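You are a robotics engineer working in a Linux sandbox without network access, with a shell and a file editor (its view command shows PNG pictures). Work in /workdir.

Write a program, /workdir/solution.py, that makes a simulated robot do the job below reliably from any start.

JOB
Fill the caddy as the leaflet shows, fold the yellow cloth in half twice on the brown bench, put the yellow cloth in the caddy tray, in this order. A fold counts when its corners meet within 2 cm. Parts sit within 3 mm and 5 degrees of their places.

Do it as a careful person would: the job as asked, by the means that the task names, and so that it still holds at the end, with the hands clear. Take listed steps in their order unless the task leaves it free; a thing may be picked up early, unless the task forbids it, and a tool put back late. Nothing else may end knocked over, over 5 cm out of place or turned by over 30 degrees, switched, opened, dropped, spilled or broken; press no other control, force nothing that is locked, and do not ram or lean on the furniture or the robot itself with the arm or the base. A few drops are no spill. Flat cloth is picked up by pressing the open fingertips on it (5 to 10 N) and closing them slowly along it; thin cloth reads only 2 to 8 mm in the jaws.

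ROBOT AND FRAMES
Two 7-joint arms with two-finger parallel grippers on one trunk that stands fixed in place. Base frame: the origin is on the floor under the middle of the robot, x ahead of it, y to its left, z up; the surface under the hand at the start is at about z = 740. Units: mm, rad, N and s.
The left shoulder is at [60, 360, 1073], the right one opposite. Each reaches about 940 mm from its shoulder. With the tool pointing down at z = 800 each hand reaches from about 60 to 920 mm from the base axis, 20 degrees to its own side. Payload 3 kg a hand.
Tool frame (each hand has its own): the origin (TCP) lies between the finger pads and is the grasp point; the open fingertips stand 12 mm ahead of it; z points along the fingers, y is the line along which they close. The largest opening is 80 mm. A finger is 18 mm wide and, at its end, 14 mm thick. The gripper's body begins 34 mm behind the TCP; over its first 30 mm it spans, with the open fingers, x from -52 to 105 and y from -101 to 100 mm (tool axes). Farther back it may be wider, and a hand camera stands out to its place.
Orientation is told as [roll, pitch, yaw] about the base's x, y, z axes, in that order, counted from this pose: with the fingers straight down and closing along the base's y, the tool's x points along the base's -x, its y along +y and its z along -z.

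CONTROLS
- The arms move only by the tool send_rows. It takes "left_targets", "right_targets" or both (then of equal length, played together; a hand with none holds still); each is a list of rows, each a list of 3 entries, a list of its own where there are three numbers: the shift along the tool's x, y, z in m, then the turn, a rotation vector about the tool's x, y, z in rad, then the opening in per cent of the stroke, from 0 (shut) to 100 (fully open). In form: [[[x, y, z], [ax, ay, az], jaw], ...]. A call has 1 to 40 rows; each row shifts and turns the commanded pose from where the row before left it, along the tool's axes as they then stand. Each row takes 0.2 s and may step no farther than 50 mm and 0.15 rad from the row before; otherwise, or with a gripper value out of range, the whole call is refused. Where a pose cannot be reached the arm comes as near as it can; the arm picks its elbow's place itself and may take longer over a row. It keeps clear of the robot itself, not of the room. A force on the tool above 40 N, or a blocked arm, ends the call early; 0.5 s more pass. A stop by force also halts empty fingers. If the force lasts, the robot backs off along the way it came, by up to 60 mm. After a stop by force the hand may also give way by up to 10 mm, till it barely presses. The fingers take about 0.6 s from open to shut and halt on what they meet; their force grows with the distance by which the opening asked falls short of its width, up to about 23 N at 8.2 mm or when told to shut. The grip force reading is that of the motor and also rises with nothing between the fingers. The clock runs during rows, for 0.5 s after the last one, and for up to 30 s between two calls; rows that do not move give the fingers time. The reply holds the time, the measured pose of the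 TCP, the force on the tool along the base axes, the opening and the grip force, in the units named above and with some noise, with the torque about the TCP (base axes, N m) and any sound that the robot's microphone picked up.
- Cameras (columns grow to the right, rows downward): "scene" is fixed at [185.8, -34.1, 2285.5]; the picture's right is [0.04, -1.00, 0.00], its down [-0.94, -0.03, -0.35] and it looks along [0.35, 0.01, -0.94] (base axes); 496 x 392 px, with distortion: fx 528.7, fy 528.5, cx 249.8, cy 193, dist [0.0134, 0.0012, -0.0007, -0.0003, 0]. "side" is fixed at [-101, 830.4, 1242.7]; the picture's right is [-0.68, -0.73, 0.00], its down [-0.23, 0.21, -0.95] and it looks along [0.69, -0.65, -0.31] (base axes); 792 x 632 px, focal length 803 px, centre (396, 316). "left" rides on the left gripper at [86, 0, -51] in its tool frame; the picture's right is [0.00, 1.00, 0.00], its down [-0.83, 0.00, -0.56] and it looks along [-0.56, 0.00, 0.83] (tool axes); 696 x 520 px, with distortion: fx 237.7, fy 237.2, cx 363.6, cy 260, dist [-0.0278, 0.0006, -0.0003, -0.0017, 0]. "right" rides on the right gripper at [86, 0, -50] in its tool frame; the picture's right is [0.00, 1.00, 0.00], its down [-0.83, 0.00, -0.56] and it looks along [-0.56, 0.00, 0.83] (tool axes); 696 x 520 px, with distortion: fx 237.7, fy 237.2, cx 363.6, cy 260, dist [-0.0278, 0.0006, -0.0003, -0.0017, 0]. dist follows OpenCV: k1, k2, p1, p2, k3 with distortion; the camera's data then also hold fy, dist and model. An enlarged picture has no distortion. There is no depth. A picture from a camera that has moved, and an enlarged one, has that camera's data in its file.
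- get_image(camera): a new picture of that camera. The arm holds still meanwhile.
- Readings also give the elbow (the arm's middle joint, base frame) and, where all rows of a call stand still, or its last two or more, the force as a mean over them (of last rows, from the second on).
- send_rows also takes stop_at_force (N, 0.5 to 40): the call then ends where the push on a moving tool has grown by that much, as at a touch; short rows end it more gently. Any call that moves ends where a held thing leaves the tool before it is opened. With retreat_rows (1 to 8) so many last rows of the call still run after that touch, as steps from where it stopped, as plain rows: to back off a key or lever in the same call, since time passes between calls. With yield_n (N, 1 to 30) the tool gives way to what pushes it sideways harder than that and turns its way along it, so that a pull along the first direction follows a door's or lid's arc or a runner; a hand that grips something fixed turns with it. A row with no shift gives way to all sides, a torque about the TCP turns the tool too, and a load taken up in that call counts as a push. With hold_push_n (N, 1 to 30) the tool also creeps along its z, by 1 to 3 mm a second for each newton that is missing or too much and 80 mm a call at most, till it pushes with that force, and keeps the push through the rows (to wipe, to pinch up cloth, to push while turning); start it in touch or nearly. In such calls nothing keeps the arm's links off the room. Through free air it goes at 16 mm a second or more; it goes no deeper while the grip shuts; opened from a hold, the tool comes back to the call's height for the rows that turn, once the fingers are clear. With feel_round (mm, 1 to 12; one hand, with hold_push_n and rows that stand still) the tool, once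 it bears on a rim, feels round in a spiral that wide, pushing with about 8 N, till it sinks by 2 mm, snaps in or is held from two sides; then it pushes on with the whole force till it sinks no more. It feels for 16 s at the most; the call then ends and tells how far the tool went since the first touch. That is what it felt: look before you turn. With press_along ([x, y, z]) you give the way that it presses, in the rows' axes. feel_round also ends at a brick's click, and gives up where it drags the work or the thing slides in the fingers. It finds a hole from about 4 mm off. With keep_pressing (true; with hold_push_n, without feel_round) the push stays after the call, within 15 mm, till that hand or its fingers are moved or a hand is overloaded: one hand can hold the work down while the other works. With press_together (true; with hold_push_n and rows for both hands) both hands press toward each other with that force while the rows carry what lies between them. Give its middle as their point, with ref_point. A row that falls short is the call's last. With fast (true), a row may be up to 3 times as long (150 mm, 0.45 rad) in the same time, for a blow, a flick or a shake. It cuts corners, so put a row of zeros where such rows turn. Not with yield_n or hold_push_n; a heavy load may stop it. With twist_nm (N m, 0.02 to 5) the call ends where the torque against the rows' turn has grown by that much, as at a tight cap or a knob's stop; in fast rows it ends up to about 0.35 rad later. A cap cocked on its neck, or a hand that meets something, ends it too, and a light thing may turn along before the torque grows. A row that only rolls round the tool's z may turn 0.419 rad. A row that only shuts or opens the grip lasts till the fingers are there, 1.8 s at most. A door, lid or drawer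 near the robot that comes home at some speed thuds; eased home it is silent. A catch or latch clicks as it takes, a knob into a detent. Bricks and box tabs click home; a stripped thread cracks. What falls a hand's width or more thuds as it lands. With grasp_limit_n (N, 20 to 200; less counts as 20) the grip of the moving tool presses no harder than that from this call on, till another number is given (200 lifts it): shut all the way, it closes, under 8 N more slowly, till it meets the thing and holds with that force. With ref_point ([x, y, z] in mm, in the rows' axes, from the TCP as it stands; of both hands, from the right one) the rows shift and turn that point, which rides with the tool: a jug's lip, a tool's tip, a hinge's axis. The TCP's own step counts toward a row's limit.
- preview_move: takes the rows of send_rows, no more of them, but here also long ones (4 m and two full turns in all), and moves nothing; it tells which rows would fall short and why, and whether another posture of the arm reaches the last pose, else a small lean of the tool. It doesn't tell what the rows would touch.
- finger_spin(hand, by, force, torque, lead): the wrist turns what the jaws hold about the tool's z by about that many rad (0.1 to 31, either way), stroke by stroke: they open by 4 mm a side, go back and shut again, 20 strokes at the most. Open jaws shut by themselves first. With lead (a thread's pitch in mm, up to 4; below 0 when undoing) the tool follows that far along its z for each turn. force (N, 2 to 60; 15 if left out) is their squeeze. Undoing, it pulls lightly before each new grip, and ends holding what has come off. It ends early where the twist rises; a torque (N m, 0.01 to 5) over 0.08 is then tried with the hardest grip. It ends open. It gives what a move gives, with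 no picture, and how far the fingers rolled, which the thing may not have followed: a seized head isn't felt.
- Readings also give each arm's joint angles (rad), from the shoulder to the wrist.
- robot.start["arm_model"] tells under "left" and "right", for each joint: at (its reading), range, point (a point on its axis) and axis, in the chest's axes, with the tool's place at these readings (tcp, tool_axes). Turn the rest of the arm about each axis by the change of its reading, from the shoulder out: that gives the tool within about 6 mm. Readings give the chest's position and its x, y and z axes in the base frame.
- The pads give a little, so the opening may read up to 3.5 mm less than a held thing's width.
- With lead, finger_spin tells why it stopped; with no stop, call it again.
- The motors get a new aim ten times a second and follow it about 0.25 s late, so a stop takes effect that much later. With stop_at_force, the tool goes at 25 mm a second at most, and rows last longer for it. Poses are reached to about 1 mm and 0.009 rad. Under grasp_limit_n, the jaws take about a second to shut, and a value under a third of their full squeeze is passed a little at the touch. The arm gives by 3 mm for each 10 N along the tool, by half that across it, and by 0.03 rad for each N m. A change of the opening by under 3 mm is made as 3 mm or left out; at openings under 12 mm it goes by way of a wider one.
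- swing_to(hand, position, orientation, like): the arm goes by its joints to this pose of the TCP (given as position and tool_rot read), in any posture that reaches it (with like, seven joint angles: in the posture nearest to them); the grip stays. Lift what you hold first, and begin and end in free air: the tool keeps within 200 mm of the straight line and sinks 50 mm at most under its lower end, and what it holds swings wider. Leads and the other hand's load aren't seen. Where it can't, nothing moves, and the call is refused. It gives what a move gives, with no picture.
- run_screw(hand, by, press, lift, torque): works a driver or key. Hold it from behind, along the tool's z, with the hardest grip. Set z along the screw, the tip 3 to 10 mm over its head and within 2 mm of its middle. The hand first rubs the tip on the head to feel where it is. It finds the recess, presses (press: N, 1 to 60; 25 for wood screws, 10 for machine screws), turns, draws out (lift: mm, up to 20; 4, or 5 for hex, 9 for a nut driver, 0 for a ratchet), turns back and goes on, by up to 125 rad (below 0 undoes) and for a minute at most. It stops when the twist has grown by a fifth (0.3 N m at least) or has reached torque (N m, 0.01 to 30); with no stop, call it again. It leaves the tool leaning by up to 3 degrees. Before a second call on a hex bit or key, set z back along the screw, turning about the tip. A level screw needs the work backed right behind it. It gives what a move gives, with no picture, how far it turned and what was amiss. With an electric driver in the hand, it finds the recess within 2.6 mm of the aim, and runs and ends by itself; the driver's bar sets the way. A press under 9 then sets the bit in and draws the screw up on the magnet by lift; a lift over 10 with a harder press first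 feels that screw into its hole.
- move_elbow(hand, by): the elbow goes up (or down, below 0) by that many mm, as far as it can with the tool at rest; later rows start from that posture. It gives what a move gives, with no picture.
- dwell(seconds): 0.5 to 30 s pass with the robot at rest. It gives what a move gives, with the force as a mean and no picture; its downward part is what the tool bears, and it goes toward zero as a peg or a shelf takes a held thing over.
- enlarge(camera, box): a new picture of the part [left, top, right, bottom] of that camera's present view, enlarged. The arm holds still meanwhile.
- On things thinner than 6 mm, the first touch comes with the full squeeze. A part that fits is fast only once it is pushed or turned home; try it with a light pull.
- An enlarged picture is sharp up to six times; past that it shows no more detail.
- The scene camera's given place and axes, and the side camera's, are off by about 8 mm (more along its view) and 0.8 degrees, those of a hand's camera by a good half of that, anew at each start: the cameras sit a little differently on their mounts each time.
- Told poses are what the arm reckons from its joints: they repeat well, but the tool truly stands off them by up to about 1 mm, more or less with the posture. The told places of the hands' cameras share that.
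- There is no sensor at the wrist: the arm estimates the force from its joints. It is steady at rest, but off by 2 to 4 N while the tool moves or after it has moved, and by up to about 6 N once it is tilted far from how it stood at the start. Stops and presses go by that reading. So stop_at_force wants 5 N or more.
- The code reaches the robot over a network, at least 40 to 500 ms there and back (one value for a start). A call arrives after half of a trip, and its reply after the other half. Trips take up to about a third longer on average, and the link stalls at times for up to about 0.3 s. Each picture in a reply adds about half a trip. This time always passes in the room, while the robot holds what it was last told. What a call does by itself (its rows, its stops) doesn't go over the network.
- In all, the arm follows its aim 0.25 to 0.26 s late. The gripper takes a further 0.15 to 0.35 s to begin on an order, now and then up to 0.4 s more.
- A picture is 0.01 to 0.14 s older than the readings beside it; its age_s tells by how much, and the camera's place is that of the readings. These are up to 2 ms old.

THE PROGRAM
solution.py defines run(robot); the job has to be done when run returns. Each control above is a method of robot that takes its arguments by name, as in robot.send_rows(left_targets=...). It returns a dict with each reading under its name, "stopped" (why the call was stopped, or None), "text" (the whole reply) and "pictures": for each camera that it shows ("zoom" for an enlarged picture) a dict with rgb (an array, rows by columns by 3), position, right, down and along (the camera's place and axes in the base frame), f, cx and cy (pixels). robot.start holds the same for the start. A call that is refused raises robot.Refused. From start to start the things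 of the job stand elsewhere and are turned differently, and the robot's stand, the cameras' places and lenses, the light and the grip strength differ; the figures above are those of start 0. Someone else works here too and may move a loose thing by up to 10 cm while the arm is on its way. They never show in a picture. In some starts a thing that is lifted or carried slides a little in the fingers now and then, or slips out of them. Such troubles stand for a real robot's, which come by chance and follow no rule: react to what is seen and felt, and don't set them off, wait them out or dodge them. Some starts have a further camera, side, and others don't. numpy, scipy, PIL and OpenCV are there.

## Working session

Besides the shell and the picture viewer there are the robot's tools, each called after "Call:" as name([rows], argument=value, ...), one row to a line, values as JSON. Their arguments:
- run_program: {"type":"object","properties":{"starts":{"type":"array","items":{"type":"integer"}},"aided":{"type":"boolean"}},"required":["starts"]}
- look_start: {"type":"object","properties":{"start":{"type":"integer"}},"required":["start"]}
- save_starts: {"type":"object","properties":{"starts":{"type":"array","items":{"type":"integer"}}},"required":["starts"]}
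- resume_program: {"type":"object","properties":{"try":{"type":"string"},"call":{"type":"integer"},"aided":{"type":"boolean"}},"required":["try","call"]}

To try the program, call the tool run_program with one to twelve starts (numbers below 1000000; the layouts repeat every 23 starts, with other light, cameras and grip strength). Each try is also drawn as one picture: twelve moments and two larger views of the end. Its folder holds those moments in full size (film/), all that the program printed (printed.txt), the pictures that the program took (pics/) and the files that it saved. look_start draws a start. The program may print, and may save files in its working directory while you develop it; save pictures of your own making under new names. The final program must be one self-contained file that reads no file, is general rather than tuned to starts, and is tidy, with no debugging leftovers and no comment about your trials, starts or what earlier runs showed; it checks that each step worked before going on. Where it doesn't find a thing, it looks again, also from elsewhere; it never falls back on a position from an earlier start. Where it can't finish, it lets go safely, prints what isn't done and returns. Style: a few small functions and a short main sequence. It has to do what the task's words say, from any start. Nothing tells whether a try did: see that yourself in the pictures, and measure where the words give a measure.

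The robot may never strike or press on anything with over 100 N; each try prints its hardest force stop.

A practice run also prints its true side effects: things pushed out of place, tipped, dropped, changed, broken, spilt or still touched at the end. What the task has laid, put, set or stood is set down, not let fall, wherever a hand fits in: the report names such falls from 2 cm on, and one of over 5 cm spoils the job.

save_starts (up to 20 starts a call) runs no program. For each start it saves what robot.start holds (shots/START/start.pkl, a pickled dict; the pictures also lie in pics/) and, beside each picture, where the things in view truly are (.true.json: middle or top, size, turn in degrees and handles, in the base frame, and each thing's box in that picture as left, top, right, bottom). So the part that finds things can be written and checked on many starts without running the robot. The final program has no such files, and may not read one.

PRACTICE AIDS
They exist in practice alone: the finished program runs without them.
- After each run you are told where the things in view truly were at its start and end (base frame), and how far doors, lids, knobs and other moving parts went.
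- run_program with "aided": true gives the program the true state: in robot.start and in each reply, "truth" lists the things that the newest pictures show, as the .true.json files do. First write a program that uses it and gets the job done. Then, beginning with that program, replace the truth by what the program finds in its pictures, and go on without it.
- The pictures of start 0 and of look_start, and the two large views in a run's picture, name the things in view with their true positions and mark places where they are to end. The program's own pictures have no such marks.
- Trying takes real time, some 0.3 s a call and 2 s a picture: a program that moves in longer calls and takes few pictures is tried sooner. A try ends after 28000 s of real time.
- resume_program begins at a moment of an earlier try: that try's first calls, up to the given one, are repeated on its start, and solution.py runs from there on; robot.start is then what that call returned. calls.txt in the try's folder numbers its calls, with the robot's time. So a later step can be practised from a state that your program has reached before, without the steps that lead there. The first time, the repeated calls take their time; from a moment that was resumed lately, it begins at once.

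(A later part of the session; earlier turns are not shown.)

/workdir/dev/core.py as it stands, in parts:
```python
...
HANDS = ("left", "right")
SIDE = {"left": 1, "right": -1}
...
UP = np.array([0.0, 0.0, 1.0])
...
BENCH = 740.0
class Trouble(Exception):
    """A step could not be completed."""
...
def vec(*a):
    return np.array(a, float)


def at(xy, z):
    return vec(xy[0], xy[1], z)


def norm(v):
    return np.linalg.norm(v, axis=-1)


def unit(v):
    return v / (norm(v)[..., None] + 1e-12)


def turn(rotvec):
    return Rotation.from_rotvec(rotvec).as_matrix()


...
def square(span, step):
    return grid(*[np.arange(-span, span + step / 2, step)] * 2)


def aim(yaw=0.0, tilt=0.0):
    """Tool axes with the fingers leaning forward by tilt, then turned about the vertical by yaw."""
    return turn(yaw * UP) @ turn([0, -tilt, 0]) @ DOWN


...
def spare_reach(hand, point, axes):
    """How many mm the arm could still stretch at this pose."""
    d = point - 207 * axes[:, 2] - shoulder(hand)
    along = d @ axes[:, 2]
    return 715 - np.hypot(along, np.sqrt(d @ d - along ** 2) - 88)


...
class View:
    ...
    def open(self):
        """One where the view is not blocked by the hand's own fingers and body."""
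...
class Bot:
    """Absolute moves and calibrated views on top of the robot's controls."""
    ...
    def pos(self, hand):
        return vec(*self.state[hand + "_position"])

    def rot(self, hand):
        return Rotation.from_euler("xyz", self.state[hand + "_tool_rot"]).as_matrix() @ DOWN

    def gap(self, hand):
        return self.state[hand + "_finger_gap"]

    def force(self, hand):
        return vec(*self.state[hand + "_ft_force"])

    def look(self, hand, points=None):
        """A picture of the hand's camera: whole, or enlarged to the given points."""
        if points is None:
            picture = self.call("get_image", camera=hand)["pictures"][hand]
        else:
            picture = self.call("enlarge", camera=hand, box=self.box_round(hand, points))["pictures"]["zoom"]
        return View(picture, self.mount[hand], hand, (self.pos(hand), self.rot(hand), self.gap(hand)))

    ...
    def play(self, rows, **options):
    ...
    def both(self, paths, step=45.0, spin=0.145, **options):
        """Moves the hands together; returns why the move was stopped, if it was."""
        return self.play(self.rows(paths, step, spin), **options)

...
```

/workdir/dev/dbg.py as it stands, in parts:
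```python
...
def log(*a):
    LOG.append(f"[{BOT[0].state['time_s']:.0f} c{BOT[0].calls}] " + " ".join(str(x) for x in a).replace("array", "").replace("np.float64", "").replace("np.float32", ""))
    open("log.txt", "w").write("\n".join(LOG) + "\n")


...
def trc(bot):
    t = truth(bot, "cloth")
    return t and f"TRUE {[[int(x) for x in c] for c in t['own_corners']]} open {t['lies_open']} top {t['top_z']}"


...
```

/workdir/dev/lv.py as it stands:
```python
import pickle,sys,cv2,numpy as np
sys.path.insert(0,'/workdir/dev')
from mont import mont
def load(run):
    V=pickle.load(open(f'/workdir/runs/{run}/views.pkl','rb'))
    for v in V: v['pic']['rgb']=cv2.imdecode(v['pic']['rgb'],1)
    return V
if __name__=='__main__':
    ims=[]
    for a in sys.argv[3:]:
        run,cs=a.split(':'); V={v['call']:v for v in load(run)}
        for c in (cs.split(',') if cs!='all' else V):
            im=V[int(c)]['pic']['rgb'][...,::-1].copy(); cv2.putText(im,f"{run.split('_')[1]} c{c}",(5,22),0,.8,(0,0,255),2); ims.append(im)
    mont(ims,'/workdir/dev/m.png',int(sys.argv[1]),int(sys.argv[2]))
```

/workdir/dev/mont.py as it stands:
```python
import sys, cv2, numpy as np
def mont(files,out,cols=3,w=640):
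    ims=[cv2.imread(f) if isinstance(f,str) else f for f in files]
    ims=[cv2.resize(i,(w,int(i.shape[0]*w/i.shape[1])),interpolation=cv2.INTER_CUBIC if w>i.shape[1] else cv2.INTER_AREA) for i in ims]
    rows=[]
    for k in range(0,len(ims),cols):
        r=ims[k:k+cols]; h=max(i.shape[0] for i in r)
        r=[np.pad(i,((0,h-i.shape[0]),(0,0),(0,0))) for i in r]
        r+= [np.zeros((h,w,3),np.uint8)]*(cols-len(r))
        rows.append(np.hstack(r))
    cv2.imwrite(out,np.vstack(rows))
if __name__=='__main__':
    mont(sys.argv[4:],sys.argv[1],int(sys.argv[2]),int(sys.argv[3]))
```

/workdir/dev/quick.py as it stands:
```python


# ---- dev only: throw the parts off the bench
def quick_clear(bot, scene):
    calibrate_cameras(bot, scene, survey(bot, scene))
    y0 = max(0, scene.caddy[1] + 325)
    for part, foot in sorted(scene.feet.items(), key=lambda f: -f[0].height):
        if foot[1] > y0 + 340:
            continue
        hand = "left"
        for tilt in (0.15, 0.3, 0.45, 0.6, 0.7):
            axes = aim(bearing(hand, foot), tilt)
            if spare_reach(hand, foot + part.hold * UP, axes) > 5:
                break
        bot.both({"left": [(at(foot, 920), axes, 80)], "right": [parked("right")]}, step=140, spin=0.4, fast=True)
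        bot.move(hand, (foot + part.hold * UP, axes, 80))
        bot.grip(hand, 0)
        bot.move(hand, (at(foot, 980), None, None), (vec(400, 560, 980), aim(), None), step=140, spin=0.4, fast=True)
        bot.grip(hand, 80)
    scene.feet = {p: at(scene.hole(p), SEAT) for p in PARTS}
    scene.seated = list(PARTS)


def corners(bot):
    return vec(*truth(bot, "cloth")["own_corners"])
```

View /workdir/dev/m.png

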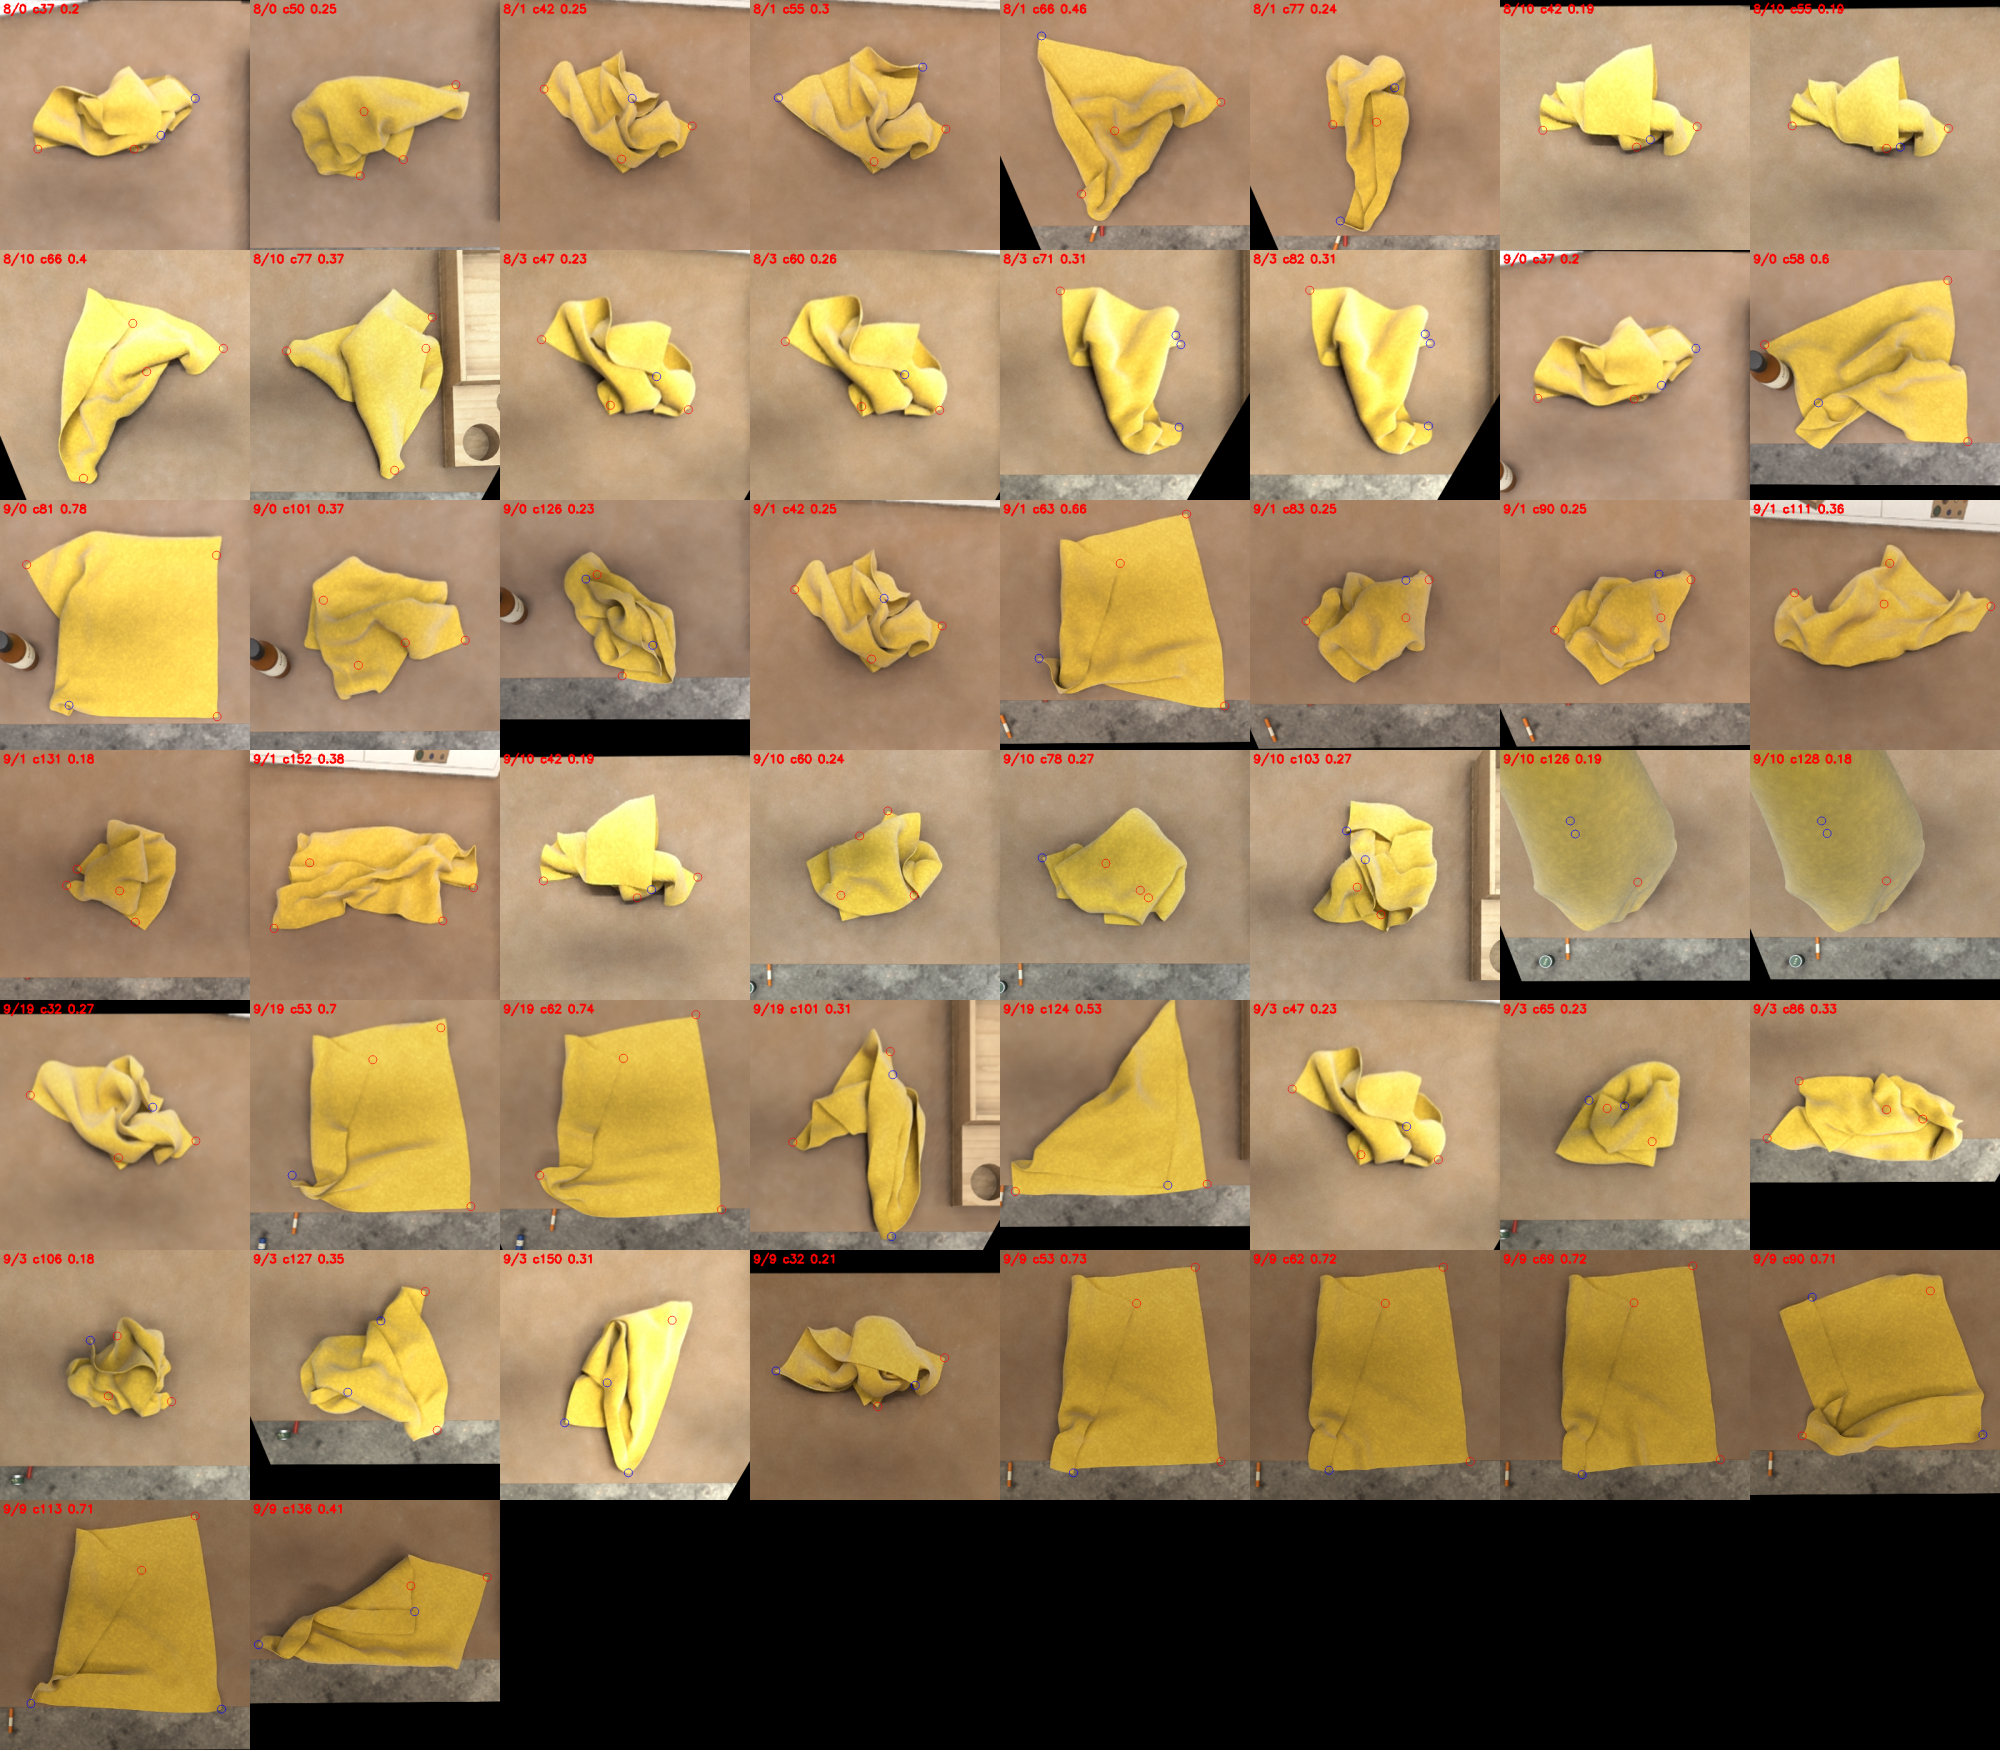

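```bash
cd /workdir && sed -n 140,363p dev/fill.py
```

```text
def plan_carry(hand, scene, part, goal):
    """(merit, hand, tilt, yaw at the part, yaw at the goal) for carrying the part upright to the goal."""
    plans = [(-100.0, hand, 0, 0, 0)]
    for tilt in TILTS:
        there, merit = best_yaw(hand, scene, part, goal, tilt, part.width + 12)
        if merit > plans[0][0]:
            here, merit_here = best_yaw(hand, scene, part, scene.feet[part], tilt, part.opening)
            plans.append((min(merit, merit_here) + 0.1 * max(merit, merit_here) - 7 * abs(tilt - 0.15), hand, tilt, here, there))
    return max(plans, key=lambda p: p[0])


def relay_spots(scene, part):
    """Free places on the bench that both hands reach, the best first."""
    spots = grid(np.arange(575, 760, 20), np.arange(-240, 260, 20)) + BENCH * UP
    things = np.vstack([scene.obstacles(part)[:, :3], scene.caddy_points()])
    room = norm((spots[:, None] - things)[..., :2]).min(1) - part.radius
    far = np.maximum(*[norm((spots - shoulder(h))[:, :2]) for h in HANDS])
    merit = np.minimum(room, 90) - 0.6 * np.maximum(far - 740, 0) - 0.02 * far - 1000 * (room < 25)
    return spots[np.argsort(-merit)[:13:4]]


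def plan_step(scene, part):
    """The next carry for a part: into its hole, or to where the other hand can take it on."""
    seat = at(scene.hole(part), SEAT)
    direct = max((plan_carry(h, scene, part, seat) for h in HANDS), key=lambda p: p[0])
    if direct[0] > 5:
        return direct, seat
    relay = max(((plan_carry(h, scene, part, spot), spot) for spot in relay_spots(scene, part) for h in HANDS), key=lambda p: p[0][0])
    plan, goal = (direct, seat) if direct[0] > 0 and (direct[0] > relay[0][0] - 3 or norm(relay[1] - scene.feet[part]) < 90) else relay
    if plan[0] < -15:
        raise Trouble(f"the {part.name} cannot be reached")
    return plan, goal


# ---------------------------------------------------------------- filling the caddy

CARRY = BENCH + 148


def other(hand):
    return HANDS[hand == "left"]


def go(bot, hand, *path):
    """Moves one hand along a path while the other one stays out of the way."""
    paths = {hand: path}
    if norm(bot.pos(other(hand)) - parked(other(hand))[0]) > 20:
        paths[other(hand)] = [parked(other(hand))]
    stopped = bot.both(paths)
    if stopped or norm(bot.pos(hand) - path[-1][0]) > 8:
        raise Trouble(f"the {hand} hand did not get there: {stopped}")


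def refresh(scene, view):
    """Follows the loose parts that this view shows in a new place."""
    for part, foot in list(scene.feet.items()):
        if part not in scene.seated and view.shows(view.pixels(part.box(foot, margin=0))).mean() > 0.6:
            found, score = search(part, view, foot, 9, 3)
            if score < SEEN:
                found, score = search(part, view, foot, 120, 5)
                if score > SEEN + 0.1:
                    log("MOVED", part.name, foot, found, score)
                    scene.feet[part] = search(part, view, found, 6)[0]


def spot(bot, scene, part, hand, closely):
    """Measures a standing part from where the hand is; None if it is no longer at its place."""
    view, foot = bot.look(hand), scene.feet[part]
    refresh(scene, view)
    found, score = search(part, view, foot, 12)
    log("spot", part.name, found, round(score, 2))
    if score < SEEN - 0.1 * closely or scene.feet[part] is not foot:
        if scene.feet[part] is foot:
            del scene.feet[part]
        return None
    scene.feet[part] = refine(part, view, found)
    return scene.feet[part]


def rise(bot, hand, z=BENCH + 190):
    if bot.pos(hand)[2] < z - 5:
        bot.move(hand, (at(bot.pos(hand), z), None, None))


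def pick(bot, scene, part, hand, axes):
    """Grips a standing part, looking at it on the way down. Returns whether it is in the fingers."""
    planned = scene.feet[part]
    high = BENCH + 170 - 60 * min(axes[2, 0], 0)
    go(bot, hand, (at(bot.pos(hand), max(bot.pos(hand)[2], high)), None, None), *[(at(planned, high), axes, part.opening)] * 2)
    for z in (BENCH + part.hold + 28, BENCH + part.hold, None):
        foot = spot(bot, scene, part, hand, z is None)
        if foot is None or norm(foot - planned) > 14:
            return False
        if z is None:
            break
        go(bot, hand, (at(foot, bot.pos(hand)[2]), axes, None), (at(foot, z + 5), axes, None), (at(foot, z), axes, None))
    bot.settle(hand, foot + part.hold * UP, axes, 1.5)
    bot.grip(hand, 0)
    log("gripped", bot.gap(hand), bot.pos(hand) - foot, bot.force(hand), tr(bot, part))
    return abs(bot.gap(hand) - part.width + 1) < 4


def in_tool(bot, hand, foot, axes):
    return bot.rot(hand).T @ (foot - bot.pos(hand)), bot.rot(hand).T @ axes


def in_base(bot, hand, held):
    return bot.pos(hand) + bot.rot(hand) @ held[0], bot.rot(hand) @ held[1]


def tool_pose(held, foot, axes):
    """The tool's pose that stands the held part upright at foot, with about the given axes."""
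    axes = turn(np.cross(axes @ held[1][:, 2], UP)) @ axes
    return foot - axes @ held[0], axes, None


def follow_slide(bot, hand, part, held, view, also):
    """Measures how the part now sits in the fingers, in an enlarged view that includes the points also."""
    foot, axes = in_base(bot, hand, held)
    slides = -np.arange(-6, 36, 1.5)[:, None] * axes[:, 2]
    best = None, None, -1.0
    for pitch in np.radians([0, -3, 3, -7, 7, -12, 12]):
        turned = axes @ turn([0, pitch, 0])
        place = foot + part.hold * (axes - turned)[:, 2]
        scores = part.scores(view, place, slides, turned) - 0.5 * abs(pitch)
        best = max(best, (place + slides[scores.argmax()], turned, scores.max()), key=lambda b: b[2])
    close = bot.look(hand, np.vstack([part.box(*best[:2], 4), also]))
    new = fit_pose(part, close, *best[:2], vec(2, 0.6, 4, 0.006, 0.02))
    log("slide", round(best[2], 2), axes.T @ (best[0] - foot), "->", axes.T @ (new[0] - foot), np.degrees(axes.T @ new[1][:, 2])[:2], new[0], tr(bot, part))
    return in_tool(bot, hand, *new), close


def find_hole(scene, part, view):
    """Updates the caddy's place from a view above the part's hole."""
    free, shifts = [p for p in PARTS if p not in scene.seated], square(12, 1.5)
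    scores = sum(np.maximum(HOLE[p].scores(view, scene.hole(p), shifts), 0) for p in free)
    if scores.max() < 0.1 * len(free) + 0.05:
        scene.caddy = None
        raise Trouble("the caddy is no longer at its place")
    return free, scene.caddy + shifts[scores.argmax()]


def lower(bot, hand, held, foot, axes, above):
    """Lowers the held part toward foot till it touches; returns how far above foot it stopped."""
    near = tool_pose(held, at(foot, above), axes)
    bot.move(hand, near, step=14)
    bot.settle(hand, *near[:2], 0.3)
    log("near", bot.pos(hand) - near[0])
    bot.move(hand, tool_pose(held, foot - 3 * UP, axes), step=5, stop_at_force=6)
    return in_base(bot, hand, held)[0][2] - foot[2]


def insert(bot, scene, part, hand, held, axes):
    """Lowers the held part into its hole; if it meets the rim, lifts it, looks and tries a little to one side."""
    for nudge in ((0, 0), (0, 0), (1.3, 0), (-1.3, 0), (0, 1.2), (0, -1.2), (2.6, 0), (-2.6, 0)):
        go(bot, hand, *[tool_pose(held, scene.hole(part) + (42 + k) * UP, axes) for k in (2, 0)])
        view = bot.look(hand)
        free, middle = find_hole(scene, part, view)
        held, close = follow_slide(bot, hand, part, held, view, scene.hole(part) + (part.bore + 6) * circle(8))
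        middle, scene.caddy_axes = fit_caddy([view, close], free, middle, scene.caddy_axes)
        log("caddy", middle, middle - scene.caddy)
        scene.caddy = at(middle, BLOCK)
        seat = at(scene.hole(part), SEAT) + turn(yaw_of(hand, axes) * UP) @ at(nudge, 0)
        short = lower(bot, hand, held, seat, axes, BLOCK + 12)
        log("INSERT", part.name, nudge, round(short, 1), bot.force(hand), tr(bot, part))
        if short < 5:
            return at(scene.hole(part), SEAT)
        rise(bot, hand, bot.pos(hand)[2] + 25)
    raise Trouble(f"the {part.name} does not go into its hole")


def stand(bot, part, hand, held, foot, axes):
    """Stands the held part on the bench."""
    for _ in range(3):
        go(bot, hand, *[tool_pose(held, foot + (42 + k) * UP, axes) for k in (2, 0)])
        held, _ = follow_slide(bot, hand, part, held, bot.look(hand), bot.pos(hand))
        short = lower(bot, hand, held, foot, axes, BENCH + 14)
        log("stand", round(short, 1), tr(bot, part))
        if short < 5:
            break
    return foot


def carry(bot, scene, part, plan, goal):
    """Takes a part to the goal: its hole, or a place on the bench."""
    _, hand, tilt, here, there = plan
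    log("PLAN", part.name, np.round(plan[0], 1), hand, np.degrees(plan[2:]).round(), goal)
    if pick(bot, scene, part, hand, aim(here, tilt)):
        foot, upright = scene.feet.pop(part), turn(here * UP)
        view = bot.look(hand, part.box(foot))
        new = fit_pose(part, view, foot, upright, vec(3, 3, 0.7, 0.012, 0.008))
        log("A", upright.T @ (new[0] - foot), np.degrees(upright.T @ new[1][:, 2])[:2], new[0], tr(bot, part))
        held, axes = in_tool(bot, hand, *new), aim(there, tilt)
        go(bot, hand, (at(bot.pos(hand), CARRY + part.hold), None, None), tool_pose(held, at(goal, CARRY), axes))
        if goal[2] == SEAT:
            scene.feet[part] = insert(bot, scene, part, hand, held, axes)
            scene.seated.append(part)
        else:
            scene.feet[part] = stand(bot, part, hand, held, goal, axes)
    bot.grip(hand, max(bot.jaw[hand], part.width + 12))
    rise(bot, hand)
    log("left", tr(bot, part))


def fill_caddy(bot, scene):
    calibrate_cameras(bot, scene, survey(bot, scene))
    for part in PARTS:
        for _ in range(6):
            if part not in scene.feet or scene.caddy is None:
                survey(bot, scene)
            if part in scene.feet:
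                try:
                    carry(bot, scene, part, *plan_step(scene, part))
                except Trouble as trouble:
                    log("TROUBLE", trouble, bot.gap("left"), bot.gap("right"), tr(bot, part))
                    bot.call("dwell", seconds=2)
                    log("TROUBLE", tr(bot, part))
                    for hand in HANDS:
                        bot.grip(hand, 80)
                        rise(bot, hand)
                    survey(bot, scene)
            if part in scene.seated or part not in scene.feet:
                break
```

```bash
cd /workdir && sed -n 1,119p dev/c2.py | cut -c1-220 | grep -n -i -A14 "def stretch\|def lay\|taut" | head -70; grep -h -i "taut\|stretch" runs/009_*/log.txt | cut -c1-170 | head -20
```

```text
(no output)
```

```bash
cd /workdir
cat > dev/c5.py <<'E'


L = 312.0
FRONT = 523.0


def ahead(heading):
    return turn(heading * UP)[:, 0]


def hold_axes(hand, tip, heading, lean=0.0, prefer=0.15):
    """Tool axes closing along the heading, tilted sideways as far as the reach asks."""
    options = [turn(-lean * ahead(heading + np.pi / 2)) @ aim(heading - SIDE[hand] * np.pi / 2, t) for t in sorted(np.arange(-0.6, 0.39, 0.07), key=lambda t: abs(t - prefer))]
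    return max(options, key=lambda a: min(spare_reach(hand, tip - 12 * a[:, 2], a), 15))


def pair(middle, heading, span, height, lean=0.0, opening=None):
    """Both hands' poses with their fingertips this high over the bench."""
    poses = {}
    for h in HANDS:
        tip = at(middle + SIDE[h] * span / 2 * ahead(heading + np.pi / 2), BENCH + height)
        axes = hold_axes(h, tip, heading, lean)
        poses[h] = tip - 12 * axes[:, 2] + 9 * abs(axes[2, 0]) * UP, axes, opening
    return poses


def follow(bot, poses, **o):
    stopped = bot.both({h: [p[h] for p in poses] for h in poses[0]}, **o)
    off = {h: round(norm(bot.pos(h) - poses[-1][h][0]), 1) for h in poses[0]}
    if max(off.values()) > 5 and not stopped:
        log("SHORT", off, bot.state["text"][:400])
    return stopped


def gaps(bot):
    return [round(bot.gap(h), 1) for h in HANDS]


def pinch(bot, hands, w, push=10):
    bot.play({h: [[[0, 0, 0], [0, 0, 0], o / 0.8] for o in [w] * 5 + list(np.linspace(w, 0, 8)[1:])] for h in hands}, hold_push_n=push)


def take(bot, left, right, w=52):
    u = unit(at(left - right, 0))
    heading, middle, span = np.arctan2(-u[0], u[1]), (left + right) / 2, norm((left - right)[:2])
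    follow(bot, [{h: (at(bot.pos(h), max(bot.pos(h)[2], 860)), None, w) for h in HANDS}] + [pair(middle, heading, span, z) for z in (110, 12, 12)])
    pinch(bot, HANDS, w)
    log("taken", gaps(bot), [bot.pos(h) for h in HANDS], bot.force("left"), bot.force("right"), trc(bot))
    follow(bot, [pair(middle, heading, span - 2, 45)], step=15)
    log("lifted", gaps(bot), trc(bot))
    if min(gaps(bot)) < 1:
        raise Trouble("pinch failed")
    return middle, heading, span


def let_go(bot, end, heading, span, lean=0.0):
    bot.play({h: [[[0, 0, 0], [0, 0, 0], 30 / 0.8]] for h in HANDS})
    follow(bot, [pair(end + 50 * ahead(heading), heading, span, 9, lean), pair(end + 45 * ahead(heading), heading, span, 110, lean)], step=15)


def top(bot, y0, name):
    bot.both({"left": [(at(bot.pos("left"), max(bot.pos("left")[2], 880)), None, None)] + [(vec(700, y0 + 40, 1080), aim(), 80)] * 2,
              "right": [(at(bot.pos("right"), max(bot.pos("right")[2], 880)), None, None)] + [(vec(560, y0 - 330, 1060), aim(), 80)] * 2})
    bot.look("left", vec(690, y0, BENCH) + square(200, 400))
    log("TOP", name, trc(bot))
    return corners(bot)


def fold(bot, left, right, start, heading):
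    """start: where the trailing edge is to lie"""
    middle, taken, span = take(bot, left, right)
    H, span = L / 2 - 26, span - 2
    f = ahead(heading)
    follow(bot, [pair(middle, taken, span, H + 25), pair(start - 40 * f, heading, span, H + 25)], step=20, spin=0.1)
    bot.look("left")
    log("hang", gaps(bot), trc(bot))
    end = start + (H + 12) * f
    follow(bot, [pair(start + d * f, heading, span, z) for d, z in ((-30, H + 3), (15, H - 14), (55, H - 40), (H + 12, 9))], step=12)
    bot.look("left")
    log("laid", gaps(bot), trc(bot))
    let_go(bot, end, heading, span)
    return end + 26 * f


def run(robot):
    bot = Bot(robot)
    y0, caddy = 10, vec(730, -370, 768)
    bot.look("left")
    c = corners(bot)
    near, far = sorted(np.argsort(c[:, 1])[:2], key=lambda k: c[k, 0])
    u = unit(at(c[far] - c[near], 0))
    v = np.cross(UP, u)
    middle, heading, span = take(bot, c[near] + 10 * u + 38 * v, c[far] - 10 * u + 38 * v)
    span -= 2
    follow(bot, [pair(middle * [0.95, 0, 0] + [0, y0, 0], heading, span, 180), pair(vec(560, y0, 0), 0, span, 330), pair(vec(480, y0, 0), 0, span, 330)], step=30)
    bot.look("left")
    log("hang", gaps(bot), bot.force("left"), bot.force("right"), trc(bot))
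    r = follow(bot, [pair(vec(480, y0, 0), 0, span + 40, 330)], step=2, stop_at_force=6)
    span = norm(bot.pos("left") + 12 * bot.rot("left")[:, 2] - bot.pos("right") - 12 * bot.rot("right")[:, 2])
    log("stretched", r, span, gaps(bot), bot.force("left"), bot.force("right"), trc(bot))
    bot.look("left")
    span -= 6
    end = vec(795, y0, 0)
    follow(bot, [pair(vec(x, y0, 0), 0, span, z, lean) for x, z, lean in ((480, 150, 0), (700, 40, 0.1), (795, 12, 0.2))], step=22)
    log("laid", gaps(bot), trc(bot))
    let_go(bot, end, 0, span, 0.2)
    c = top(bot, y0, "flat")
    a, b = sorted(np.argsort(c[:, 0])[:2], key=lambda k: -c[k, 1])
    u = unit(at(c[a] - c[b], 0))
    f = np.cross(u, UP)
    log("width", norm(c[a] - c[b]))
    h1 = np.radians(45)
    centre = vec(690, y0, 0)
    end = fold(bot, c[a] + L / 2 * f - 12 * u, c[b] + L / 2 * f + 12 * u, centre - 78 * ahead(h1), h1)
    c = top(bot, y0, "fold1")
    order = np.argsort(c @ ahead(h1 + np.pi / 2))
    m0, m1 = c[order[:2]].mean(0), c[order[2:]].mean(0)
    log("FOLD1 miss", norm(c[order[0]] - c[order[1]]), norm(c[order[2]] - c[order[3]]), "length", norm(m1 - m0))
    f = np.cross(unit(at(m1 - m0, 0)), UP)
    mid = (m0 + m1) / 2
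    end = fold(bot, mid + 140 * f, mid + 14 * f, vec(600, y0 - 60, 0), 0)
    c = top(bot, y0, "fold2")
    log("FOLD2 miss", norm(c[:, None] - c).max())
E
cat dev/core.py dev/items.py dev/fill.py dev/quick.py dev/c5.py dev/dbg.py > solution.py && python -c "import solution"
```

```text
(no output)
```

Call:
resume_program(try="runs/009_start9", call=53, aided=true)

```text
start 9: the program ran to its end; ended at 197 s after 29 calls; force stops 0; side effects: ck pen on the floor; ck filler on the floor; ck graphite on the floor; ck cloth is still touched; picture: runs/012_start9/film.png
truly, at the start (base frame, mm): door oil bottle middle [800.0, 435.0, 790.0], turned 40.0 degrees; round wax brush middle [848.0, 355.0, 800.0], turned -79.0 degrees; touch-up pen middle [748.0, 219.0, 796.0], turned -56.0 degrees; small wax tin middle [639.0, 415.0, 761.0], turned -4.0 degrees; filler stick middle [636.0, 116.0, 779.0], turned 147.0 degrees; lock graphite puffer middle [625.0, 224.0, 788.0], turned -115.0 degrees; yellow cloth middle [830.0, 56.0, 766.0], its own corners [[778.0, 51.0, 743.0], [857.0, -56.0, 741.0], [784.0, -4.0, 782.0], [820.0, 205.0, 762.0]], 21% lying open; brown bench top [871.0, -50.0, 740.0], turned -90.0 degrees; caddy tray top [790.0, -370.0, 748.0], turned -90.0 degrees; plywood caddy middle [730.0, -370.0, 762.0], turned -90.0 degrees
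truly, at the end (base frame, mm): door oil bottle middle [800.0, 435.0, 790.0], turned 40.0 degrees; round wax brush middle [848.0, 355.0, 800.0], turned -79.0 degrees; touch-up pen middle [440.0, 529.0, 8.0], turned 88.0 degrees; small wax tin middle [639.0, 415.0, 761.0], turned -4.0 degrees; filler stick middle [173.0, 506.0, 14.0], turned -139.0 degrees; lock graphite puffer middle [215.0, 606.0, 12.0], turned -101.0 degrees; yellow cloth middle [689.0, 9.0, 753.0], its own corners [[546.0, 26.0, 741.0], [752.0, -118.0, 741.0], [730.0, -136.0, 741.0], [544.0, 22.0, 745.0]], 43% lying open; brown bench top [871.0, -50.0, 740.0], turned -90.0 degrees; caddy tray top [790.0, -370.0, 748.0], turned -90.0 degrees; plywood caddy middle [730.0, -370.0, 762.0], turned -90.0 degrees; leaflet middle [1103.0, -86.0, 873.0], turned -90.0 degrees
 mid + 140 * f, mid + 14 * f, vec(600, y0 - 60, 0), 0)
  File "solution.py", line 999, in fold
    middle, taken, span = take(bot, left, right)
                          ~~~~^^^^^^^^^^^^^^^^^^
  File "solution.py", line 980, in take
    raise Trouble("pinch failed")
<run_path>.Trouble: pinch failed
```

```bash
cd /workdir && cut -c1-330 runs/012_start9/log.txt | grep -v "^ \|Traceback"; python dev/lv.py 3 560 012_start9:all
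```

```text
[122 c5] taken [2.8, 2.4] [([524.9, -89.7, 755. ]), ([818.1, -51.6, 755.3])] [-0.9  2.4 12. ] [-2.5  0.4 11.2] TRUE [[516, -106, 740], [829, -67, 741], [774, -11, 742], [501, 85, 747]] open 0.63 top 768.0
[124 c6] SHORT {'left': (5.9), 'right': (4.6)} time_s: 123.5
left_position: [521.1, -87.1, 792.9]
left_tool_rot: [0.0, -0.175, 0.132]
left_ft_force: [1.1, -0.2, -0.9]
left_torque: [-0.05, 0.05, 0.08]
left_finger_gap: 2.6
left_grip_force: 24.7
left_joint angles: [0.609, 0.677, 0.171, 1.895, -0.501, 0.517, 1.3]
left_elbow: [266.0, 199.0, 1268.0]
right_position: [810.2, -51.8, 793.9]
right_tool_rot: [0.0, 0.183, -3.012]
right_ft_force: [-3.0, 0.0
[124 c6] lifted [2.6, 2.4] TRUE [[513, -92, 758], [818, -58, 760], [771, -19, 748], [500, 82, 746]] open 0.56 top 800.0
[129 c8] hang [2.6, 2.5] [ 1.9 -1.4 -1.1] [-1.4  2.6  1.6] TRUE [[473, 167, 1051], [466, -135, 1054], [507, -149, 818], [504, 161, 818]] open 0.12 top 1094.0
[131 c9] stretched stopped in row 5 (right hand): the force on the tool changed by as much as was asked; the commanded pose now lies on the row's line, as far along as the tool got 295.81233670656854 [2.6, 2.5] [ 0.4 -2.6 -1.8] [-2.2  4.6  1.7] TRUE [[472, 170, 1051], [465, -137, 1056], [495, -146, 816], [493, 164, 818]] open 0.
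[138 c11] laid [2.8, 2.5] TRUE [[777, 168, 741], [778, -137, 743], [570, -165, 741], [551, 152, 743]] open 0.78 top 777.0
[146 c15] TOP flat TRUE [[782, 165, 743], [805, -142, 743], [570, -165, 741], [551, 152, 743]] open 0.87 top 750.0
[146 c15] width 317.57518794767327
[157 c17] taken [2.5, 2.5] [([708.7, 148.3, 755.1]), ([ 726.3, -142.8,  755. ])] [-0.6  0.6  9.8] [-2.2  2.  10.3] TRUE [[763, 163, 744], [784, -143, 743], [594, -165, 741], [574, 153, 743]] open 0.76 top 761.0
[159 c18] SHORT {'left': (5.7), 'right': (5.6)} time_s: 158.6
left_position: [706.4, 150.3, 792.7]
left_tool_rot: [-0.01, -0.169, -1.51]
left_ft_force: [0.1, -0.1, -2.3]
left_torque: [-0.12, 0.15, -0.04]
left_finger_gap: 2.5
left_grip_force: 32.2
left_joint angles: [0.258, 0.766, 0.037, 1.702, 0.23, 0.639, -1.408]
left_elbow: [329.1, 286.0, 1243.1]
right_position: [723.0, -145.0, 793.1]
right_tool_rot: [0.002, -0.17, 1.632]
right_ft_force: [-0.
[159 c18] lifted [2.5, 2.5] TRUE [[752, 164, 745], [770, -144, 743], [600, -163, 741], [581, 154, 743]] open 0.69 top 799.0
[163 c20] hang [2.4, 2.5] TRUE [[496, 42, 754], [730, -164, 761], [725, -174, 756], [492, 34, 756]] open 0.1 top 914.0
[169 c21] SHORT {'left': (1.4), 'right': (7.4)} time_s: 169.0
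left_position: [630.8, 160.7, 763.4]
left_tool_rot: [0.005, -0.169, -0.782]
left_ft_force: [-1.4, -1.0, 0.3]
left_torque: [-0.04, 0.05, 0.03]
left_finger_gap: 2.5
left_grip_force: 32.2
left_joint angles: [0.337, 0.654, 0.009, 2.073, 0.232, 0.265, -0.658]
left_elbow: [303.0, 274.1, 1274.0]
right_position: [827.6, -45.8, 767.5]
right_tool_rot: [-0.005, 0.56, 2.365]
right_ft_force: [-1.
[169 c22] laid [2.5, 2.5] TRUE [[537, 71, 741], [774, -137, 741], [761, -151, 741], [530, 67, 744]] open 0.47 top 776.0
[177 c24] SHORT {'left': (106.2), 'right': (109.8)} time_s: 176.8
left_position: [639.1, 169.0, 762.3]
left_tool_rot: [0.005, -0.169, -0.782]
left_ft_force: [-0.5, -1.2, -1.3]
left_torque: [0.01, 0.01, 0.14]
left_finger_gap: 30.5
left_grip_force: 0.0
left_joint angles: [0.318, 0.665, 0.01, 2.053, 0.23, 0.276, -0.675]
left_elbow: [307.0, 278.1, 1271.2]
right_position: [828.3, -46.5, 767.8]
right_tool_rot: [-0.005, 0.56, 2.363]
right_ft_force: [-1.4,
[183 c26] TOP fold1 TRUE [[537, 71, 741], [774, -138, 741], [758, -152, 741], [529, 67, 744]] open 0.52 top 760.0
[183 c26] FOLD1 miss 21.2602916254693 9.433981132056603 length 316.36569030158756
[195 c28] taken [0.0, 3.3] [([746.5,  63.8, 754.3]), ([658.8, -27.3, 755.8])] [ 1.6 -1.2 10.1] [-2.2  0.1 11.2] TRUE [[540, 39, 741], [763, -118, 741], [741, -138, 741], [538, 35, 745]] open 0.46 top 774.0
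[196 c29] SHORT {'left': (7.3), 'right': (5.2)} time_s: 196.5
left_position: [743.0, 66.7, 791.4]
left_tool_rot: [-0.01, -0.175, -2.309]
left_ft_force: [1.1, -0.7, -1.8]
left_torque: [-0.04, 0.27, -0.13]
left_finger_gap: 0.0
left_grip_force: 23.0
left_joint angles: [0.208, 1.044, 0.248, 1.185, -0.068, 1.005, -1.929]
left_elbow: [362.1, 274.9, 1163.0]
right_position: [657.6, -30.6, 793.7]
right_tool_rot: [0.003, -0.167, 0.827]
right_ft_force: [-
[196 c29] lifted [0.0, 3.3] TRUE [[545, 27, 741], [752, -118, 741], [730, -136, 741], [544, 23, 745]] open 0.43 top 801.0
<run_path>.Trouble: pinch failed

[196 c29] real 259
```

View /workdir/dev/m.png

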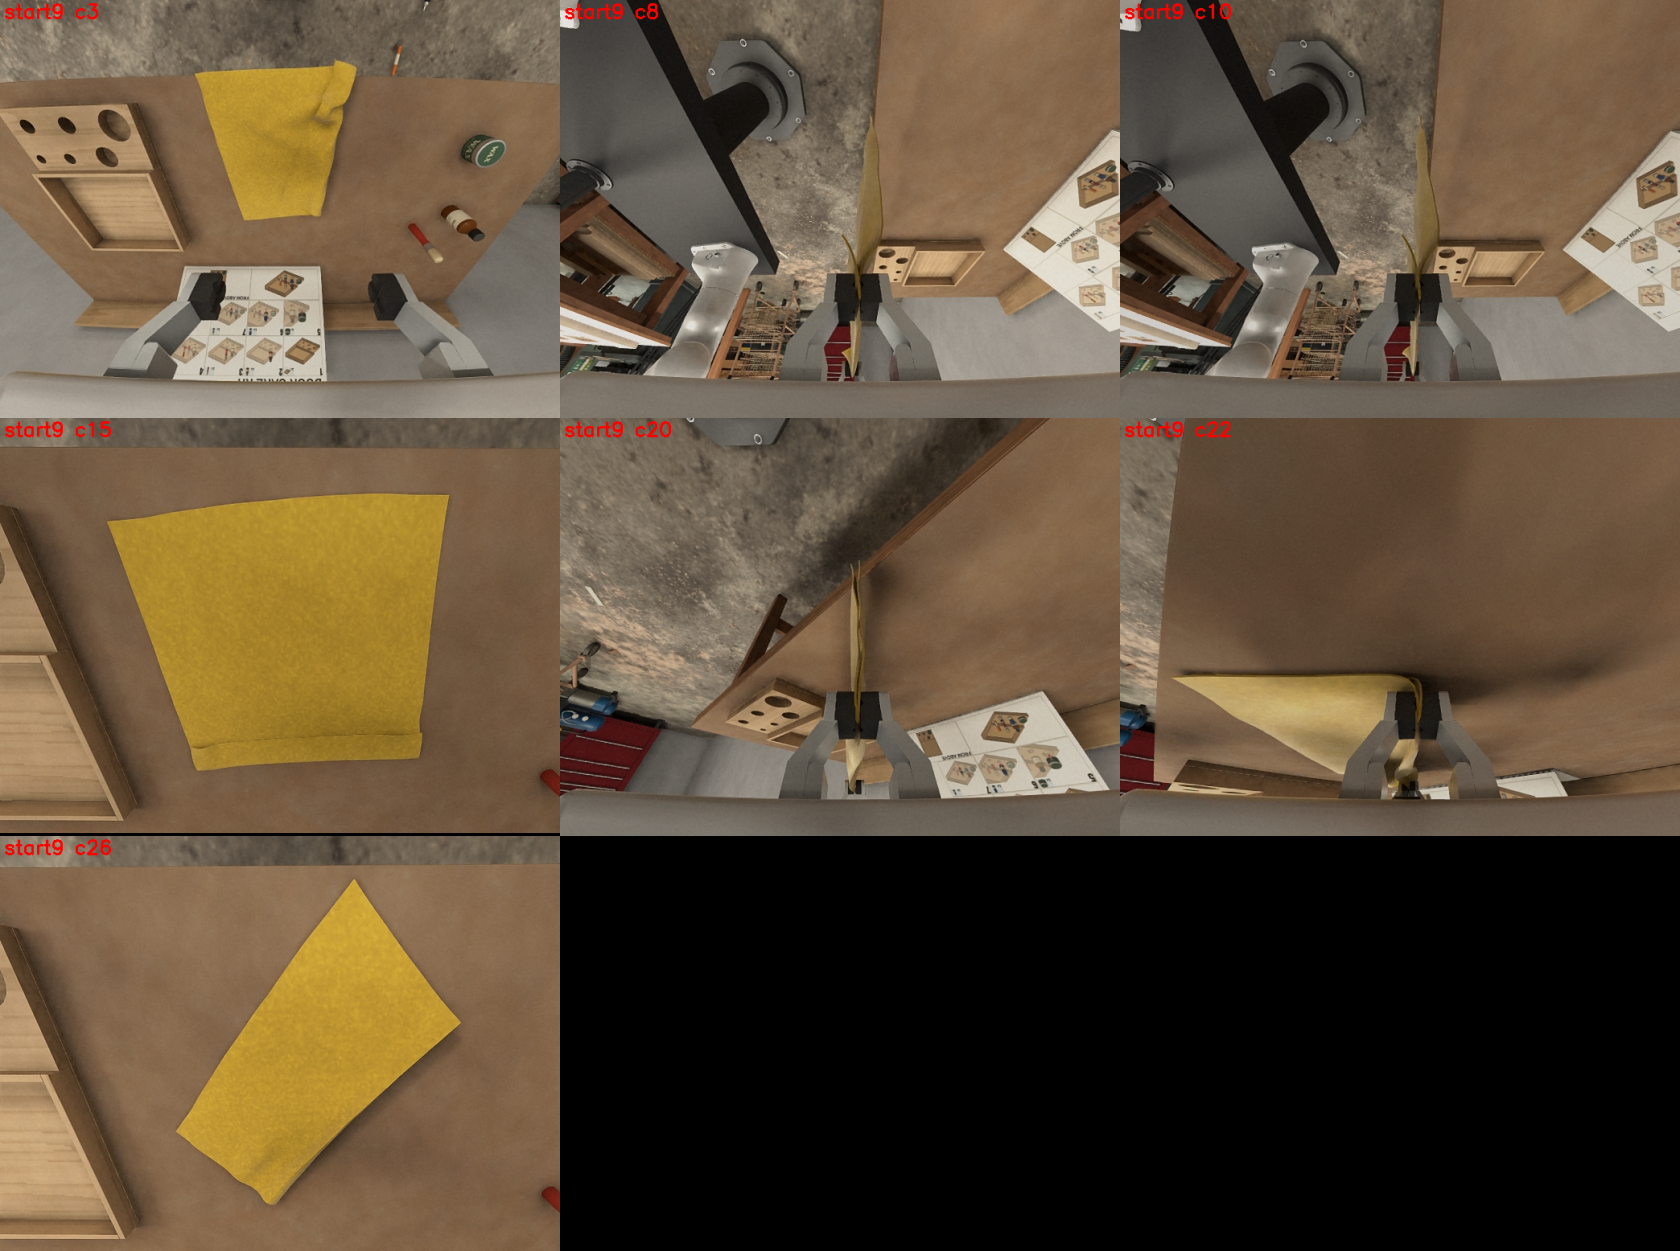

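```bash
cd /workdir
grep -h "mount" runs/009_start9/log.txt | cut -c1-250; python - <<'E'
import json,glob,numpy as np
for s in range(23):
    f=sorted(glob.glob(f'shots/{s}/pics/*scene*.true.json'))[0]
    d=json.load(open(f)); T=d if isinstance(d,list) else d.get('things',d)
    c=[t for t in T if 'cloth' in t['name']][0]; b=[t for t in T if 'bench' in t['name']][0]
    k=np.array(c['own_corners']).astype(int)
    l=[t for t in T if 'leaflet' in t['name']]
    print(s,'bench',b.get('top',b.get('centre'))[1],b['size'][:2] if s==0 else '','cloth',[int(x) for x in c['centre'][:2]],k[1,:2],k[3,:2],int(np.linalg.norm(k[1]-k[3])),'leaf',l and [int(x) for x in l[0]['centre'][:2]])
E
```

```text
[22 c15] mount {'left': ([-3.37, -1.83, -5.16,  0.  ,  0.  , -0.  ]), 'right': ([ 0.17,  2.67, -3.3 , -0.  ,  0.01,  0.  ])} [ 732.1  -370.74  768.  ] 0.0006366283771505028 {'oil bottle': ([800.9, 437.1, 740. ]), 'wax brush': ([849.4, 356.5, 740. ]),
0 bench 0.0 [1340.0, 696.0] cloth [791, 4] [ 830 -107] [753 143] 261 leaf []
1 bench 150.0  cloth [746, 227] [744 120] [802 356] 243 leaf []
2 bench -50.0  cloth [802, -29] [ 789 -143] [819 107] 251 leaf []
3 bench -150.0  cloth [761, -119] [ 705 -219] [818  14] 258 leaf []
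4 bench -150.0  cloth [791, -99] [ 783 -205] [820  52] 260 leaf []
5 bench -150.0  cloth [824, -110] [ 788 -232] [848  10] 249 leaf []
6 bench -150.0  cloth [734, -77] [ 690 -175] [820  46] 256 leaf []
7 bench -150.0  cloth [796, -79] [ 756 -187] [780  44] 232 leaf []
8 bench -150.0  cloth [721, -112] [ 703 -229] [733  37] 267 leaf []
9 bench -50.0  cloth [830, 56] [857 -56] [820 205] 264 leaf []
10 bench 50.0  cloth [806, 116] [803   0] [797 247] 247 leaf []
11 bench 50.0  cloth [826, 71] [864 -26] [810 220] 252 leaf []
12 bench -50.0  cloth [805, 23] [790 -97] [857 162] 267 leaf []
13 bench 150.0  cloth [723, 199] [703  75] [735 333] 259 leaf []
14 bench -50.0  cloth [810, -1] [781 -98] [823 125] 226 leaf []
15 bench 50.0  cloth [792, 101] [760 -27] [770 214] 241 leaf []
16 bench -50.0  cloth [695, 4] [ 654 -103] [762 127] 254 leaf []
17 bench 50.0  cloth [718, 74] [692 -48] [768 203] 262 leaf []
18 bench -350.0  cloth [747, -298] [ 745 -418] [ 769 -152] 267 leaf []
19 bench 0.0  cloth [811, 60] [786 -53] [858 211] 273 leaf []
20 bench -150.0  cloth [776, -45] [ 805 -154] [777 100] 255 leaf []
21 bench 50.0  cloth [762, 162] [722  49] [842 287] 266 leaf []
22 bench 50.0  cloth [773, 58] [738 -61] [806 196] 265 leaf []
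```

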